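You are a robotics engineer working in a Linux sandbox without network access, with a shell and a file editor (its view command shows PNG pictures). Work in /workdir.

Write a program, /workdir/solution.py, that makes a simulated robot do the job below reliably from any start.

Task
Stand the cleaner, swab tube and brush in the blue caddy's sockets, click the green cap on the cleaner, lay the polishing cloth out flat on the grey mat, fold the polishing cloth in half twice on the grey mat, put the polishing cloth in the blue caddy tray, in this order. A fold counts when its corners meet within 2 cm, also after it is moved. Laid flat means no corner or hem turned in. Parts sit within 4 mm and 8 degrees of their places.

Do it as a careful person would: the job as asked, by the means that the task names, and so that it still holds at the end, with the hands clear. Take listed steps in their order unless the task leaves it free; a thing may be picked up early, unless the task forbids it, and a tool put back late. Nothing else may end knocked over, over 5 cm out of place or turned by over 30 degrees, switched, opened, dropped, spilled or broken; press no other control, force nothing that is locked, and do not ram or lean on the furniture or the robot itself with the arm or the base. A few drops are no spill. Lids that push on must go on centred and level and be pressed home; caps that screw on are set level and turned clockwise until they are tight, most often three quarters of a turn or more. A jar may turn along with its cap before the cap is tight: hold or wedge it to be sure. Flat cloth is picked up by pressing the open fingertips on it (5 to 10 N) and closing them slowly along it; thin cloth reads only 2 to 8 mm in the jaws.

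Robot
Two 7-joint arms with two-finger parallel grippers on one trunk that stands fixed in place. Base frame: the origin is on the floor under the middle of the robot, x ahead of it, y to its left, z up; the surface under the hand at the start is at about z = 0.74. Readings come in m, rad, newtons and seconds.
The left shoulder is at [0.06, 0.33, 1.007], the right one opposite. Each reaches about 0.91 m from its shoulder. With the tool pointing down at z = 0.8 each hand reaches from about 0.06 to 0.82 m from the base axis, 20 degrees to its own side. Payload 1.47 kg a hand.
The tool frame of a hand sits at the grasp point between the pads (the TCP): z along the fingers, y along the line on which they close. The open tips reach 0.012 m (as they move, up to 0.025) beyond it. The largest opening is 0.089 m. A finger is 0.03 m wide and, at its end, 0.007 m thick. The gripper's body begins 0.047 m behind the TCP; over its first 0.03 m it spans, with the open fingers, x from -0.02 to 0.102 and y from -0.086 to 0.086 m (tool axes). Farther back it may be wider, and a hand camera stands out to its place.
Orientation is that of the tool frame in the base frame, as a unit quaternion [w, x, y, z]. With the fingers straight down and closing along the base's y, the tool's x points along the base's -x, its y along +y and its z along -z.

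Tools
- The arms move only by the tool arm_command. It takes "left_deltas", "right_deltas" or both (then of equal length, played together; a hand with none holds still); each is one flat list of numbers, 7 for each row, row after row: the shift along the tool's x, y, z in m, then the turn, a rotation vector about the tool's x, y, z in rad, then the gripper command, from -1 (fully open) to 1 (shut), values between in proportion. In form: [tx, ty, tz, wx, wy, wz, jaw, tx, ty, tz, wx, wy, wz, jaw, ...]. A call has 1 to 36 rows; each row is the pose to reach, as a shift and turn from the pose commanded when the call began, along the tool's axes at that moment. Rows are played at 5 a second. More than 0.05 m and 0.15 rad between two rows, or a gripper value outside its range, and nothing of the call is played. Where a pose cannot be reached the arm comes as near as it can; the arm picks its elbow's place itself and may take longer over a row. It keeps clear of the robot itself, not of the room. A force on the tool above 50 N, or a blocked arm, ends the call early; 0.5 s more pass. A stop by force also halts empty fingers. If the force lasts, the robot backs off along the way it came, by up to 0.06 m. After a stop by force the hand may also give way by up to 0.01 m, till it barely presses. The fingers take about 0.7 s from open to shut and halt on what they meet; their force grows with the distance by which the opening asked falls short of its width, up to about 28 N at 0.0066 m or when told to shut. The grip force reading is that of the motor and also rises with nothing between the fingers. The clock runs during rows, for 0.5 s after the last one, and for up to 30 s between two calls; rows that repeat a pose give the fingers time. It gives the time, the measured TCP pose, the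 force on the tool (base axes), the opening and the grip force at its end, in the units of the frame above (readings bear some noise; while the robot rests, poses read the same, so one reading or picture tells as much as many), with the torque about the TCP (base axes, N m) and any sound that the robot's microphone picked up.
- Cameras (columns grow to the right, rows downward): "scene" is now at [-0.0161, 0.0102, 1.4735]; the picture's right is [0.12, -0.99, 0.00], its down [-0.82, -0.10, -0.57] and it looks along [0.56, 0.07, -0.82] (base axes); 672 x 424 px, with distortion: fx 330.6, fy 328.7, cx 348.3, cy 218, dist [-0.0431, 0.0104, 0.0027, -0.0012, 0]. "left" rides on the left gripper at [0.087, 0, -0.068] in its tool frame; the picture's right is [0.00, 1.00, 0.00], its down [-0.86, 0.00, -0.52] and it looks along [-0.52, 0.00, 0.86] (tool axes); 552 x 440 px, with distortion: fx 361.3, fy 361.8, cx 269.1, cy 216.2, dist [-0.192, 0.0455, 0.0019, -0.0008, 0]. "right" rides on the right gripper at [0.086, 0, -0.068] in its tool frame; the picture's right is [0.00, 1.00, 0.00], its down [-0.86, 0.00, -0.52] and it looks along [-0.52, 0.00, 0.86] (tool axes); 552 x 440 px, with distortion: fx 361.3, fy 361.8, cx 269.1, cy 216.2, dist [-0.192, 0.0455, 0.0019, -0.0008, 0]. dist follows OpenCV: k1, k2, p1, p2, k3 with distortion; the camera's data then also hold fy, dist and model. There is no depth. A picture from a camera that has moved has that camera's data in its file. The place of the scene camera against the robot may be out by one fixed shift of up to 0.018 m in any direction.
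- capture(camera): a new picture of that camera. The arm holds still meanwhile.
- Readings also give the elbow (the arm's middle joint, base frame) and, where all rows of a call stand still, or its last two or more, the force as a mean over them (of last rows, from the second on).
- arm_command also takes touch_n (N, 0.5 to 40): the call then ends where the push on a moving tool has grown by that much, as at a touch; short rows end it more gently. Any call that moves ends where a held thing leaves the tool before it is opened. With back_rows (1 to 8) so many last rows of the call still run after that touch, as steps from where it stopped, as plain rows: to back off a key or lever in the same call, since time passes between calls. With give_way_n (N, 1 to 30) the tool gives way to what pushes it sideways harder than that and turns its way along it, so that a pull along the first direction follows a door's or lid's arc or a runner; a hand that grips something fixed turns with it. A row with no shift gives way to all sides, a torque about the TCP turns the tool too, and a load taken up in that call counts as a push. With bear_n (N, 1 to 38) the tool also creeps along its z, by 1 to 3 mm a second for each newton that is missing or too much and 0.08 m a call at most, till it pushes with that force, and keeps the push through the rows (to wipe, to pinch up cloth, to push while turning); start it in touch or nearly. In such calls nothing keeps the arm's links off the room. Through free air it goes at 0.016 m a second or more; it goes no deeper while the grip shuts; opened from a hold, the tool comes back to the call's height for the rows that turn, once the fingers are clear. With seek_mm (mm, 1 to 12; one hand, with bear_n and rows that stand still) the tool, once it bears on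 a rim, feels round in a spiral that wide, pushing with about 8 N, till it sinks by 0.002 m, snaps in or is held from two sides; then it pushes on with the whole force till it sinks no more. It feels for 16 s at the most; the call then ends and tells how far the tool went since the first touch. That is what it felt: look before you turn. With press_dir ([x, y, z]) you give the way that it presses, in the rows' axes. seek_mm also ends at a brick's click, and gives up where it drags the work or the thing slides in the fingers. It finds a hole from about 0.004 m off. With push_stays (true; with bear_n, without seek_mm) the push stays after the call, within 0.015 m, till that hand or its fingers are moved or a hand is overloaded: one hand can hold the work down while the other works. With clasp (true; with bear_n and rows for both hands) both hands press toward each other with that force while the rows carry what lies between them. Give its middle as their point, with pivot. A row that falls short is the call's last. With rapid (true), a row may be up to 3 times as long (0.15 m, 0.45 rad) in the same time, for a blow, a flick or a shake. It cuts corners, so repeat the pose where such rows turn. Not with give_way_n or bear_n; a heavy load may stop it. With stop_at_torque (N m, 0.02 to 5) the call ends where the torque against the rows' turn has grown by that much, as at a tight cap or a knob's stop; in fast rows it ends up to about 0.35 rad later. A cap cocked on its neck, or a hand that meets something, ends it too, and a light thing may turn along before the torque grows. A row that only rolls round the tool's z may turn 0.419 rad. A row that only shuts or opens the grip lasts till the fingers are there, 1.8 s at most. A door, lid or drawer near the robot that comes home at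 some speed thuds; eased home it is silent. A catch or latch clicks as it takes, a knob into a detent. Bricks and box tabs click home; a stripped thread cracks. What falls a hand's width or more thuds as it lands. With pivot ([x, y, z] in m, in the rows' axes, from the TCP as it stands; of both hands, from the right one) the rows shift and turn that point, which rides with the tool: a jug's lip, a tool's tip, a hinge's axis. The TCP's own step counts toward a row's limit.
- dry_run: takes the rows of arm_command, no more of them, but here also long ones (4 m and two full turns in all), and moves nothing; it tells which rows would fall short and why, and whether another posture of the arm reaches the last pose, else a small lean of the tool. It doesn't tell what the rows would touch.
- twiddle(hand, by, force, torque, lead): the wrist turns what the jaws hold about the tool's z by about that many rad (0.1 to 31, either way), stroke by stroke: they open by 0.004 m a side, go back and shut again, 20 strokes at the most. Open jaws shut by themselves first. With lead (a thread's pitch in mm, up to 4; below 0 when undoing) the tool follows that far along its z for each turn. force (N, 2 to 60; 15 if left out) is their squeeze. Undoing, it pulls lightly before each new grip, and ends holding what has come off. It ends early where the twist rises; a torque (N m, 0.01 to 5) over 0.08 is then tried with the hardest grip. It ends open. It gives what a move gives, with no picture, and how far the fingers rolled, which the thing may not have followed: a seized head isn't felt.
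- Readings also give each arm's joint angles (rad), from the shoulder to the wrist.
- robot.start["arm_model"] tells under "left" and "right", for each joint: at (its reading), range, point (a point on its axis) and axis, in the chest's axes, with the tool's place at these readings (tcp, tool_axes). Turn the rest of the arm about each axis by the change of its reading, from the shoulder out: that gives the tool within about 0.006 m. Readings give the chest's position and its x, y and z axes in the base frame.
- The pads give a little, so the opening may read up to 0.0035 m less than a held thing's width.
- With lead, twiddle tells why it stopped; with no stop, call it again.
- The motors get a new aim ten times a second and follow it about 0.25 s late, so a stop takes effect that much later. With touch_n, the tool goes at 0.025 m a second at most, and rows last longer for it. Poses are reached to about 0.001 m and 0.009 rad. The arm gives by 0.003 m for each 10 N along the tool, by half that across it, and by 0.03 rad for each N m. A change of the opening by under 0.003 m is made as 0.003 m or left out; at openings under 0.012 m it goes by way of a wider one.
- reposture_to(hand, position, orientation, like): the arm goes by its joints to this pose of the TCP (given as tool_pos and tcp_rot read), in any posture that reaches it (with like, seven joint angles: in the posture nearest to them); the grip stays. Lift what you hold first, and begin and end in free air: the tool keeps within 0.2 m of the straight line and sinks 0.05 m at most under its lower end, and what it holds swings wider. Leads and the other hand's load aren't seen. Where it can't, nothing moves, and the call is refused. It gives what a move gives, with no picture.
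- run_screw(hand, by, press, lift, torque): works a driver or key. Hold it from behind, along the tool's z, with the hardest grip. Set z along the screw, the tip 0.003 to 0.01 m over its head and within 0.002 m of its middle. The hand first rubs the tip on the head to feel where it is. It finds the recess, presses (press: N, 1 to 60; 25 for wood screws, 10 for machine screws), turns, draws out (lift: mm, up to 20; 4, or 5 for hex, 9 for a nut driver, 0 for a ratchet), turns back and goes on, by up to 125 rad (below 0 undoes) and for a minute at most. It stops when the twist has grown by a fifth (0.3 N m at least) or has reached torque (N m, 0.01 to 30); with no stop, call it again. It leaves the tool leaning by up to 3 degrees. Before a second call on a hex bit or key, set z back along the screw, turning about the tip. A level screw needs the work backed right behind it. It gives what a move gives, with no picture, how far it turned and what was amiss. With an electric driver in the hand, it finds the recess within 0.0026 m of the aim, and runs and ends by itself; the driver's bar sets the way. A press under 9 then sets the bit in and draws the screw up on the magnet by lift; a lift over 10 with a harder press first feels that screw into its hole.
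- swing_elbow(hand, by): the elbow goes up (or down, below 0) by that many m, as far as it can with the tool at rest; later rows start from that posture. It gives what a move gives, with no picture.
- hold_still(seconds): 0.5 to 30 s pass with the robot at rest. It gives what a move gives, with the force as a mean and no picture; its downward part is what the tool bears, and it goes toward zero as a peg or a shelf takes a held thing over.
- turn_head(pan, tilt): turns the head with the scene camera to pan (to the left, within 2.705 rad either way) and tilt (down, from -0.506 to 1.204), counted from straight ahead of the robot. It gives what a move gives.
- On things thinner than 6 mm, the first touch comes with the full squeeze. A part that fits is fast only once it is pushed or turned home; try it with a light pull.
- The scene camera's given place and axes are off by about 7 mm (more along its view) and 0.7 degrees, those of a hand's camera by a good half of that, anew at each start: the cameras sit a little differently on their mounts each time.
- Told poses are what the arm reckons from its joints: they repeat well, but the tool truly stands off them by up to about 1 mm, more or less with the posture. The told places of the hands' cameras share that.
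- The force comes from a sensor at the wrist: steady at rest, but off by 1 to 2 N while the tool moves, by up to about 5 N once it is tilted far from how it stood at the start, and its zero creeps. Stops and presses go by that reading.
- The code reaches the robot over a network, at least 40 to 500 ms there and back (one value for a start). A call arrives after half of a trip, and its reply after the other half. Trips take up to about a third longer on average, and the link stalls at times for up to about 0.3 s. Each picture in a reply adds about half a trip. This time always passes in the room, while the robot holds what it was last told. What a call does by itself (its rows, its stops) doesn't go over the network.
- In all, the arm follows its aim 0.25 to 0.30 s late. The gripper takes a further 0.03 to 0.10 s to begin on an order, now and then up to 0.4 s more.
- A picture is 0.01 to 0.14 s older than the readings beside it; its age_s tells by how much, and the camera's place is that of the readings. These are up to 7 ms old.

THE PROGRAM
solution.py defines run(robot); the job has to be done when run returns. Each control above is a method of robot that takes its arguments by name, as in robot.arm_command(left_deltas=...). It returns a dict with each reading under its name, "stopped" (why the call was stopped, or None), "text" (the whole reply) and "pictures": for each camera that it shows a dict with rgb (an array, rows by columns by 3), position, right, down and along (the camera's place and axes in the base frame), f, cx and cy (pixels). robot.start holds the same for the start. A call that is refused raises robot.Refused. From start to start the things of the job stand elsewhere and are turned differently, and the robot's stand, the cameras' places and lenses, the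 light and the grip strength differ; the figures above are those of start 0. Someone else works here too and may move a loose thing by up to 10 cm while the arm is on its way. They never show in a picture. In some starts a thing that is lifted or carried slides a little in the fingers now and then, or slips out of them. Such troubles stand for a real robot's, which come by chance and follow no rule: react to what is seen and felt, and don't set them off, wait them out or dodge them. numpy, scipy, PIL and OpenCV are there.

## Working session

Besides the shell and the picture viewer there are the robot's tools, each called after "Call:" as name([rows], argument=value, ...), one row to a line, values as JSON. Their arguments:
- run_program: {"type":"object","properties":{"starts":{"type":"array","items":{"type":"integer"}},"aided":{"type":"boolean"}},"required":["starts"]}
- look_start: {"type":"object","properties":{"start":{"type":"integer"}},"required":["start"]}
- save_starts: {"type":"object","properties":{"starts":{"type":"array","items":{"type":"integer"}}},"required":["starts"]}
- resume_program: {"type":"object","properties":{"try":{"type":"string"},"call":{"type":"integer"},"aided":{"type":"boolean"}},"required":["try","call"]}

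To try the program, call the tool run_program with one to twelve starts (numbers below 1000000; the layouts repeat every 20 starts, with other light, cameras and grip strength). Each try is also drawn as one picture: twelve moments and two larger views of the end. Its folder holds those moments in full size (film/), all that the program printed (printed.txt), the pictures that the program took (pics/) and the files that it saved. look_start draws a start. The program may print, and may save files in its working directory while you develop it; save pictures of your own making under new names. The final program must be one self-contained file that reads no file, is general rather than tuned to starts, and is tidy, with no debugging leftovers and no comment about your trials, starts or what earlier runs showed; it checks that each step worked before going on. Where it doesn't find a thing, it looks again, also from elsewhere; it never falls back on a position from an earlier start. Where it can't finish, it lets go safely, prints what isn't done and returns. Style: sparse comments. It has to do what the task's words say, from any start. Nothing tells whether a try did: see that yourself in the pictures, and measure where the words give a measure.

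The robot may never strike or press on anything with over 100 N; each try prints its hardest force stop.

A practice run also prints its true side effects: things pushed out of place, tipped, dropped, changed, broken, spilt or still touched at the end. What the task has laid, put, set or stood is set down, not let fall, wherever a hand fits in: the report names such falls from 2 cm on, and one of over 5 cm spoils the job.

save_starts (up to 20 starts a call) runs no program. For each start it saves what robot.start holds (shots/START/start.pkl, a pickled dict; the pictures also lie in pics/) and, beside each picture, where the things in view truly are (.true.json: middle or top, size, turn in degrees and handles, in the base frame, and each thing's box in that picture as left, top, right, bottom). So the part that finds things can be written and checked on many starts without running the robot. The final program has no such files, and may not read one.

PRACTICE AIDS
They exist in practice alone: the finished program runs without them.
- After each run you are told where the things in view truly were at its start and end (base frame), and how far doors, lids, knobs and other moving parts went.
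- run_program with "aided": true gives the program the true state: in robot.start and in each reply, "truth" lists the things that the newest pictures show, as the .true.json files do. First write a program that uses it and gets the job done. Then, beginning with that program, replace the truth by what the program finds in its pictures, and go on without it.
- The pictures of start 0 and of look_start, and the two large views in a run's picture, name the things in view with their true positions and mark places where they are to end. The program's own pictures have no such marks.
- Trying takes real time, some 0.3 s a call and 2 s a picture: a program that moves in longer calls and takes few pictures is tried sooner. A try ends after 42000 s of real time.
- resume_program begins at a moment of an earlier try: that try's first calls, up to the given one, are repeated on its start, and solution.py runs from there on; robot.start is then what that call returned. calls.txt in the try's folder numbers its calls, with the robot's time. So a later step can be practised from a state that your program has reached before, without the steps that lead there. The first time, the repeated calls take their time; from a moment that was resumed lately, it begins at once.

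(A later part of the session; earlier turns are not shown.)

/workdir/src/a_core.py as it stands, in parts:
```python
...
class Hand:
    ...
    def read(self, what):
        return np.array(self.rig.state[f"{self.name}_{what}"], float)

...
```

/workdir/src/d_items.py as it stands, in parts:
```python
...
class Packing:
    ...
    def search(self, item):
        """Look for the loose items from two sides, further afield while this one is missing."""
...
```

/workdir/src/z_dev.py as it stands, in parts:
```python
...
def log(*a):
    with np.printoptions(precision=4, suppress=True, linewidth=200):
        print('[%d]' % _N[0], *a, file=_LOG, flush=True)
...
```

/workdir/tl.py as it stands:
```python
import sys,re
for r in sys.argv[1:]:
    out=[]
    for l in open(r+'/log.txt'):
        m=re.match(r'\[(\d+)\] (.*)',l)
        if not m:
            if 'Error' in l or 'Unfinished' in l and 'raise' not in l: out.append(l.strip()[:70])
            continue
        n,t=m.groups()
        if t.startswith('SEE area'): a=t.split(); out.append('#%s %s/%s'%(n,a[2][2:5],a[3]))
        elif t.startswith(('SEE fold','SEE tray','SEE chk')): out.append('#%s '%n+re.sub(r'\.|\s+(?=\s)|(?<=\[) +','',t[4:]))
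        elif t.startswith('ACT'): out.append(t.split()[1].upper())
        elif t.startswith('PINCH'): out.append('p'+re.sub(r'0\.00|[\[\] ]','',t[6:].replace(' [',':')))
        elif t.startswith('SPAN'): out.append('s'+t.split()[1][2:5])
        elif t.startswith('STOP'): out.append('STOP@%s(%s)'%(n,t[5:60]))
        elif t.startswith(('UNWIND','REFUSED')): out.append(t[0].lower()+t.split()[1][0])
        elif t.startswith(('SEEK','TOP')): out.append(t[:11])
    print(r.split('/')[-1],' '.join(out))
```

View /workdir/tmp/m.png

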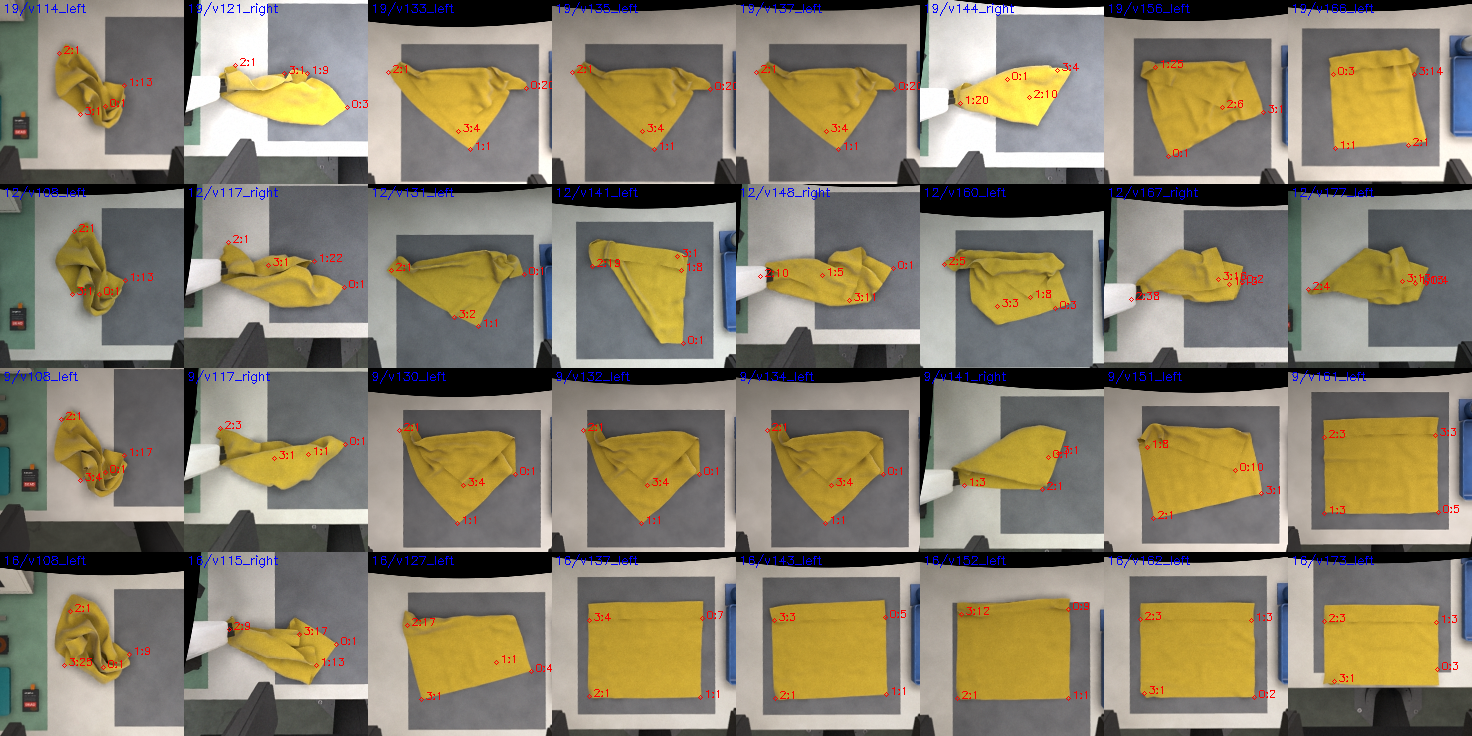

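```bash
cd /workdir && cat src/c_caddy.py; sed -n 1,45p src/c_items_see.py; cat tmp/mock.py tmp/m1.py; cat mk.sh; grep -n "def \|class " exp/res.py
```

```text
# ---------------------------------------------------------------- seeing the caddy

RIM_HEIGHT, FLOOR_HEIGHT = 0.032, 0.004


def blueness(rgb):
    red, green, blue = np.moveaxis(np.asarray(rgb, np.float32), -1, 0)
    return (blue - red) / (blue + 8)


class Caddy:
    """A tray with a row of sockets along its far side."""

    SIZE = np.array([0.256, 0.2])

    def __init__(self, centre, angle):
        self.centre, self.angle = centre, angle
        self.tray = self.point(-0.028, 0.0)

    def point(self, ahead, left):
        return self.centre + ahead * heading(self.angle) + left * perp(heading(self.angle))

    def socket(self, item):
        return self.point(0.1, item.socket[0])

    def covers(self, xy):
        axes = np.array([heading(self.angle), perp(heading(self.angle))])
        return np.all(np.abs(axes @ (xy - self.centre)) < self.SIZE / 2)


def find_caddy(view, guess, z):
    """The blue rectangle of the caddy's size near guess, or None."""
    cell, best = 0.002, (0.0, None)
    grid = plan_grid(guess, 0.34, cell, z + 0.014)
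    blue = np.clip((view.sample(blueness(view.rgb), grid) - 0.15) / 0.12, 0, 1)
    spots = plan_grid((0, 0), 0.19, cell, 0)[..., :2]
    for angle in np.radians(np.arange(-30, 31, 1.5)):
        outside = (np.abs(spots @ np.array([heading(angle), perp(heading(angle))]).T) - Caddy.SIZE / 2).max(-1)
        inner, rim, outer = outside < 0, np.abs(outside + 0.006) < 0.006, np.abs(outside - 0.006) < 0.006
        score = cv2.filter2D(blue, -1, (inner / inner.sum() + rim / rim.sum()) / 2 - outer / outer.sum(),
                             borderType=cv2.BORDER_CONSTANT)
        where = np.unravel_index(np.argmax(score), score.shape)
        if score[where] > best[0]:
            best = (score[where], Caddy(grid[where][:2], angle))
    return best[1] if best[0] > 0.6 else None


def fit_ring(view, guess, z, radius, search=0.012):
    """Centre of a socket's bright rim of this outer radius near guess, or None."""
    cell = 0.0005
    grid = plan_grid(guess, search + radius + 0.002, cell, z)
    plan = view.sample(view.rgb.astype(np.float32), grid)
    light = np.log(plan.mean(-1) + 5)
    distance = np.linalg.norm(plan_grid((0, 0), radius + 0.001, cell, 0), axis=-1)
    rim, bore = np.abs(distance - radius + 0.0016) < 0.001, np.abs(distance - radius + 0.0062) < 0.001
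    score = cv2.filter2D(light, -1, rim / rim.sum() - bore / bore.sum())
    score *= cv2.filter2D((blueness(plan) > 0.2).astype(np.float32), -1, rim / rim.sum()) ** 4
    score[np.linalg.norm(grid[..., :2] - guess[:2], axis=-1) > search] = 0
    centre = grid[np.unravel_index(np.argmax(score), score.shape)][:2]
    spokes = heading(np.linspace(0, 2 * np.pi, 72, endpoint=False)).T
    radii = np.arange(radius - 0.008, radius - 0.001, 0.0001)
    profile = view.sample(view.rgb.mean(-1).astype(np.float32), lifted(centre + spokes[:, None] * radii[:, None], z))
    slope = ndimage.gaussian_filter1d(profile, 4, order=1)
    points = centre + spokes * radii[slope.argmax(1), None]
    fit = least_squares(lambda c: np.linalg.norm(points - c[:2], axis=1) - c[2], np.r_[centre, radius - 0.004],
                        loss="cauchy", f_scale=0.0003)
    if score.max() < 0.15 or np.mean(np.abs(fit.fun) < 0.0007) < 0.55:
        return None
    return fit.x[:2]


# ---------------------------------------------------------------- seeing the items

class Item:
    """A round thing that stands upright, gripped at height grip.

    Its bands are (colour, lower z, lower radius, upper z, upper radius); its socket is
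    (place to the left of the caddy's middle, outer radius).
    """

    def __init__(self, name, grip, socket, *bands):
        self.name, self.grip, self.socket, self.bands = name, grip, socket, bands
        self.width, self.height = 2 * bands[0][4], bands[-1][3]

    def hidden(self, points, eye):
        """Which of its own points, counted from its foot, it hides from an eye."""
        path = points[:, None] + np.arange(0.002, 0.12, 0.001)[:, None] * unit(eye - points.mean(0))
        radius, z = np.linalg.norm(path[..., :2], axis=-1), path[..., 2]
        return np.any([(z > z0) & (z < z1) & (radius < np.interp(z, (z0, z1), (r0, r1)) - 0.0003)
                       for _, z0, r0, z1, r1 in self.bands], axis=(0, 2))

    def edges(self, eye, span):
        """Points on the edges that an eye sees, and a second point along the edge for each."""
        spokes = heading(np.linspace(0, 2 * np.pi, 36, endpoint=False)).T
        rings = {ring for band in self.bands for ring in (band[1:3], band[3:5])}
        pairs = [(lifted(r * spokes, z), lifted(r * (spokes + 0.05 * perp(spokes.T).T), z)) for z, r in rings]
        for _, z0, r0, z1, r1 in self.bands:
            for way in (1, -1):
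                side = heading(bearing(eye) + way * np.arccos(min(r0 / np.linalg.norm(eye[:2]), 1)))
                line = np.linspace(lifted(r0 * side, z0), lifted(r1 * side, z1), int((z1 - z0) / 0.003) + 2)
                pairs.append((line[:-1], line[1:]))
        points, onward = (np.concatenate(part) for part in zip(*pairs))
        seen = ~self.hidden(points, eye) & (points[:, 2] >= span[0]) & (points[:, 2] < span[1])
        return points[seen], onward[seen]

    def patches(self, eye, span):
        """For each band within the span of heights, its colour and the points of it that an eye sees."""
        spokes = heading(bearing(eye) + np.linspace(-1, 1, 5)).T
        found = []
        for colour, z0, r0, z1, r1 in self.bands:
            if z0 < span[1] and z1 > span[0]:
                heights = np.linspace(max(z0, span[0]), min(z1, span[1]), 5)[1:4]
                points = [lifted(np.interp(z, (z0, z1), (r0, r1)) * spokes, z) for z in heights]
                if z1 == self.height < span[1]:
import sys,glob,re,os,pickle; sys.path.insert(0,'/workdir'); os.chdir('/workdir/tmp')
import solution as S, numpy as np
from scipy.spatial.transform import Rotation as R
from tv import load
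class Robot:
    class Refused(Exception): pass
    def __init__(s,f):
        s.d=load(f); s.start=dict(s.d['state']); s.start['pictures']={}; s.st=dict(s.start); s.mingap=9; s.held=0.0024; s.rows=0
    def reply(s,stop=None): return dict(s.st,stopped=stop,text='head',time=s.rows/5)
    def arm_command(s,**a):
        tracks={}
        for h in ('left','right'):
            p=np.array(s.st[h+'_tool_pos']); r=R.from_quat(np.roll(s.st[h+'_tcp_rot'],-1))
            if h+'_deltas' not in a: tracks[h]=[(p,r)]*36; continue
            D=np.array(a[h+'_deltas']).reshape(-1,7); assert 1<=len(D)<=36 and np.abs(D[:,6]).max()<=1 and np.isfinite(D).all()
            T=[(p,r)]+[(p+r.apply(d[:3]),r*R.from_rotvec(d[3:6])) for d in D]
            for x,y in zip(T,T[1:]): assert np.linalg.norm(x[0]-y[0])<0.05 and (x[1].inv()*y[1]).magnitude()<0.15
            if 'touch_n' in a: T=T[:3]
            tracks[h]=T[1:]+[T[-1]]*36; p2,r2=T[-1]; n=len(D)
            b=lambda r: np.arctan2(*(-r.as_matrix()[1::-1,0])); j=list(s.st[h+'_joint angles']); sd=1 if h=='left' else -1
            az=lambda p: np.arctan2(p[1]-.33*sd,p[0]-.06)
            j[6]+=sd*(np.unwrap([b(t[1]) for t in T])[-1]-b(r)-az(p2)+az(p)); j[2]=0
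            if abs(j[6])>3.05: print('WRIST',h,j[6])
            s.st[h+'_joint angles']=j; s.st[h+'_tool_pos']=p2.tolist(); s.st[h+'_tcp_rot']=np.roll(r2.as_quat(),1).tolist(); s.st[h+'_grip_width']=max((1-D[-1,6])/2*S.OPEN,s.held)
        s.rows+=n
        for l,r in zip(*tracks.values()):
            L=[np.array([q[0]+q[1].apply([x,0,-0.08]) for x in np.linspace(0,0.075,4)]) for q in (l,r)]
            s.mingap=min(s.mingap,np.linalg.norm(L[0][:,None]-L[1],axis=-1).min())
        return s.reply('touch' if 'touch_n' in a else None)
    def capture(s,camera): return dict(s.reply(),pictures={camera:s.d['pic']})
    def hold_still(s,seconds): return s.reply()
    def reposture_to(s,hand,**a): return s.reply()
def setup(f):
    rb=Robot(f); b=S.Bench(rb); L=open(os.path.dirname(f)+'/log.txt').read(); m=re.search(r'MAT \[([-\d. ]+)\] ([\d.]+) ([-\d.e]+)',L)
    b.mat=S.Mat(*map(float,m.group(1).split()),0.74,float(m.group(3))); b.edge=-0.218; b.left.mount=b.right.mount=rb.d['mount']
    c=S.Folding(b); c.where=b.mat.centre; return rb,b,c
from mock import *
for f,lip in (('12/v177','E'),('12/v177','C'),('18/v141','E'),('9/v141','E'),('18/v131','F'),('2/v126','E'),('9/v157','E'),('1/v156','E')):
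    rb,b,c=setup('/workdir/runs/021_start%s_left.pkl'%f); S.EXP['lip']=lip
    n=[0]; look=c.look
    def lk(*a):
        n[0]+=1
        if n[0]>2: raise StopIteration
        return look(*a)
    c.look=lk
    try: c.spread()
    except StopIteration: pass
    print(f,lip,'gap %.3f rows %d'%(rb.mingap,rb.rows))
rb,b,c=setup('/workdir/runs/021_start9/v174_left.pkl'); o=c.look(); S.fold2(c,o,0.06,'SA'); c.stow(o,b.mat.point(0,-.3)[:2]); print(rb.mingap)
#!/bin/bash
cd /workdir; cat "$@" > solution.py; python3 -m py_compile solution.py && date
2:def resumed(robot, line):
8:def corners(): return np.array(TRUTH['polishing cloth']['own_corners'])[:, :2]
9:def see(c, tag=''):
12:def gaps(tag):
14:def strokes(c, lines, force=3, step=0.012):
26:def pinch2(c, spots, force=8, gap=0.036, draw=0.0, n=6):
37:def true_spot(k, inset=0.03):
39:def comb(c, relax=0.008, low=0.003, shot=True):
42:    def poses(ahead, up, span): return {h: h.tips_at(m.point(ahead, h.side * span / 2, up), yaws[h], 0.0) for h in yaws}
43:    def run(ps, **o): return c.bench.move({h: [p[h] for p in ps] for h in yaws}, **o)
51:def pair(c, far):
54:def plough(c, lines, up=0.003, step=0.012):
61:def iron(c, holder, at, lines, up=0.0008, force=12, step=0.015):
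74:def see(c, tag='', where=None):
80:def pinch3(c, spots, force=8, gap=0.036, n=6, lean=0.0, turn=0.0):
91:def hang_comb(c, length, end, lean=0.0, pull=2.0, low=0.004, gap=0.03):
95:    def poses(p, span, t=1.0): return {h: h.tips_at(p + lifted(h.side * span / 2 * heading(bearing(line) + t * turn), 0), y0[h] + t * turn, 0.0, lean * heading(y0[h] + t * turn)) for h in y0}
96:    def run(ps, **o): return log(c.bench.move({h: [p[h] for p in ps] for h in y0}, **o))
104:def one_comb(c, h, length, end, y=0.0, low=0.005, gap=0.03):
107:    def P(a, up): return h.tips_at(m.point(a, y, up), yaw, 0.0)
113:def dab(c, h, xy, d, force=6, rows=10):
117:def arc_comb(c, h, length=0.15):
119:    def P(a, y, up, t=0): return h.tips_at(m.point(a, y, up), yaw - t, 0.0)
125:def stow2(c, o, tray, inset=0.008, gap=0.05, force=8):
136:def stow3(c, o, tray, gap=0.036, force=8, tilt=0.08):
141:    def P(g, up): return R.tips_at(lifted(edge + (0.004 - gap + g / 2) * d, m.z + up), yaw, g, -tilt * d, limit=0.645)
```

```bash
cd /workdir && python tl.py runs/021_start{1,9,19} | sed 's/.*fold1/fold1/'; grep "SEE area" runs/022_start5/log.txt | cut -c1-260 | sed -n 3,8p; grep "SEE area" runs/022_start13/log.txt | cut -c1-260 | sed -n 4,7p;  grep "SEE area" runs/022_start18/log.txt | cut -c1-260 | sed -n 3,4p
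```

```text
fold1 00439 051 [290 2 290 5] [289 291] z [2 1 1 4] [289 146 296 143] p0:31 #209 fold2 00236 027 [13 35 4 22] [34 23] z [1 1 3 4] [150 143 144 149] p48 #217 tray 027 [12 39 1 27] [38 28] z [5 18 18 10]
fold1 00443 051 [ 9 292 6 286] [287 291] z [1 1 3 9] [291 147 301 141] ul p0:44 #187 fold2 00234 027 [7 4 10 9] [14 7] z [2 4 6 1] [144 143 139 155] p32 #195 tray 025 [6 4 14 12] [17 4] z [6 7 10 5]
fold1 00442 049 [ 4 293 6 296] [295 294] z [3 3 1 1] [290 143 297 145] p0:33 #211 fold2 00231 027 [20 12 13 9] [17 21] z [1 1 1 2] [144 142 145 148] p33 #219 tray 027 [18 14 4 4] [16 5] z [7 5 7 8]
[139] SEE area 0.0827 0.95 [290. 273. 293. 277.] [401. 401.] z [16.  1.  1. 16.] [(92, 2, [24, 28]), (81, 3, [3, 1]), (96, 0, [27, 21]), (100, 1, [29, 27])] 2 8 [289. 271. 290. 277.] 166.0
[146] SEE area 0.0840 0.98 [291. 289. 292. 277.] [411. 402.] z [15.  1.  1. 16.] [(96, 2, [28, 28]), (76, 2, [3, 28]), (97, 0, [27, 29]), (96, 2, [28, 27])] 4 11 [287. 286. 290. 277.] 176.0
[156] SEE area 0.0840 0.98 [297. 274. 288. 270.] [400. 399.] z [ 4. 14. 14.  1.] [(87, 2, [27, 29]), (97, 1, [16, 27]), (104, 0, [26, 15]), (87, 3, [29, 26])] 3 9 [292. 275. 290. 269.] 166.0
[164] SEE area 0.0847 0.98 [297. 275. 288. 277.] [406. 399.] z [ 4. 14. 14.  1.] [(87, 2, [27, 29]), (98, 2, [12, 27]), (106, 1, [27, 14]), (88, 3, [29, 27])] 4 10 [293. 276. 288. 275.] 175.0
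[174] SEE area 0.0828 0.95 [290. 283. 294. 273.] [408. 399.] z [14.  1.  1. 14.] [(90, 4, [28, 28]), (63, 4, [3, 28]), (92, 1, [27, 27]), (93, 3, [29, 27])] 2 8 [292. 279. 291. 272.] 166.0
[182] SEE area 0.0830 0.95 [290. 286. 292. 274.] [408. 400.] z [14.  1.  1. 14.] [(92, 4, [28, 29]), (63, 5, [3, 28]), (91, 0, [27, 27]), (93, 3, [29, 27])] 2 8 [289. 283. 291. 273.] 174.0
[153] SEE area 0.0791 0.91 [241. 270. 297. 293.] [380. 394.] z [33.  1.  1. 11.] [(90, 1, [26, 29]), (102, 5, [3, 2]), (94, 2, [28, 19]), (93, 1, [29, 27])] 2 7 [291. 275. 247. 291.] 210.0
[160] SEE area 0.0838 0.97 [265. 281. 294. 292.] [398. 402.] z [28.  2.  1. 14.] [(95, 0, [27, 29]), (112, 3, [4, 4]), (93, 2, [29, 27]), (91, 1, [29, 29])] 2 8 [290. 283. 272. 291.] 204.0
[166] SEE area 0.0849 0.98 [291. 296. 279. 289.] [416. 399.] z [ 1.  1.  1. 13.] [(105, 1, [7, 27]), (89, 3, [28, 29]), (94, 2, [28, 28]), (92, 1, [27, 28])] 4 11 [277. 291. 289. 288.] 233.0
[176] SEE area 0.0664 0.76 [291. 187. 284. 190.] [358. 329.] z [3. 4. 1. 1.] [(97, 1, [15, 28]), (94, 1, [7, 6]), (89, 4, [3, 3]), (97, 1, [28, 18])] 2 4 [288. 228. 282. 226.] 156.0
[142] SEE area 0.0839 0.95 [284. 280. 294. 280.] [407. 397.] z [ 7.  1.  1. 15.] [(90, 2, [17, 29]), (97, 1, [2, 9]), (104, 0, [27, 22]), (96, 2, [29, 27])] 2 7 [291. 274. 284. 279.] 168.0
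[149] SEE area 0.0857 0.96 [286. 289. 294. 280.] [411. 401.] z [ 8.  1.  1. 16.] [(92, 2, [28, 29]), (96, 1, [3, 28]), (104, 0, [27, 24]), (95, 2, [29, 28])] 4 11 [293. 284. 286. 279.] 173.0
```

```bash
cd /workdir && python - <<'EOF'
import re,glob,numpy as np,ast
for r in sorted(glob.glob('runs/022_*')):
    L=open(r+'/log.txt').read().split('\n'); m=re.search(r'MAT \[([-\d. ]+)\]','\n'.join(L)); mat=np.array(m.group(1).split(),float)
    last=None; prev=None; show=False
    for l in L:
        if ' pic left [[' in l: prev=last; last=np.array(ast.literal_eval(l[l.index('[['):l.index(']]')+2]))
        if 'LIP E' in l: show=True; before=last
        if 'SEE area' in l and show:
            show=False; f=lambda C: np.round(1000*np.array(sorted((C-np.r_[mat,0.74]).tolist(),key=lambda p:(p[0]>-0.03,p[1])))).astype(int).tolist()
            print(r[-7:],l.split()[0],l.split()[4],'before',f(before),'after',f(last))
EOF
```

```text
_start1 [181] 0.99 before [[-136, -137, 1], [-133, 155, 6], [64, -145, 3], [68, 148, 4]] after [[-108, -135, 1], [-102, 156, 6], [177, -145, 17], [191, 147, 8]]
start13 [249] 0.9 before [[-134, -150, 5], [-136, 141, 1], [70, -141, 3], [58, 142, 9]] after [[-55, -196, 6], [-73, 95, 1], [135, -163, 9], [220, 108, 8]]
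start13 [273] 0.97 before [[-134, -149, 1], [-131, 147, 8], [66, -148, 3], [54, 144, 3]] after [[-107, -153, 1], [-107, 143, 9], [172, -146, 15], [178, 136, 8]]
start18 [183] 0.98 before [[-136, -144, 1], [-130, 152, 1], [62, -146, 12], [76, 146, 3]] after [[-109, -144, 1], [-100, 152, 1], [184, -144, 10], [179, 142, 16]]
_start2 [151] 0.99 before [[-132, -144, 1], [-134, 148, 1], [73, -145, 5], [64, 149, 3]] after [[-102, -146, 1], [-108, 145, 1], [192, -137, 9], [177, 147, 13]]
_start9 [167] 1.0 before [[-133, -150, 5], [-135, 145, 3], [67, -142, 3], [61, 146, 3]] after [[-105, -151, 5], [-109, 143, 3], [186, -135, 17], [179, 146, 13]]
```

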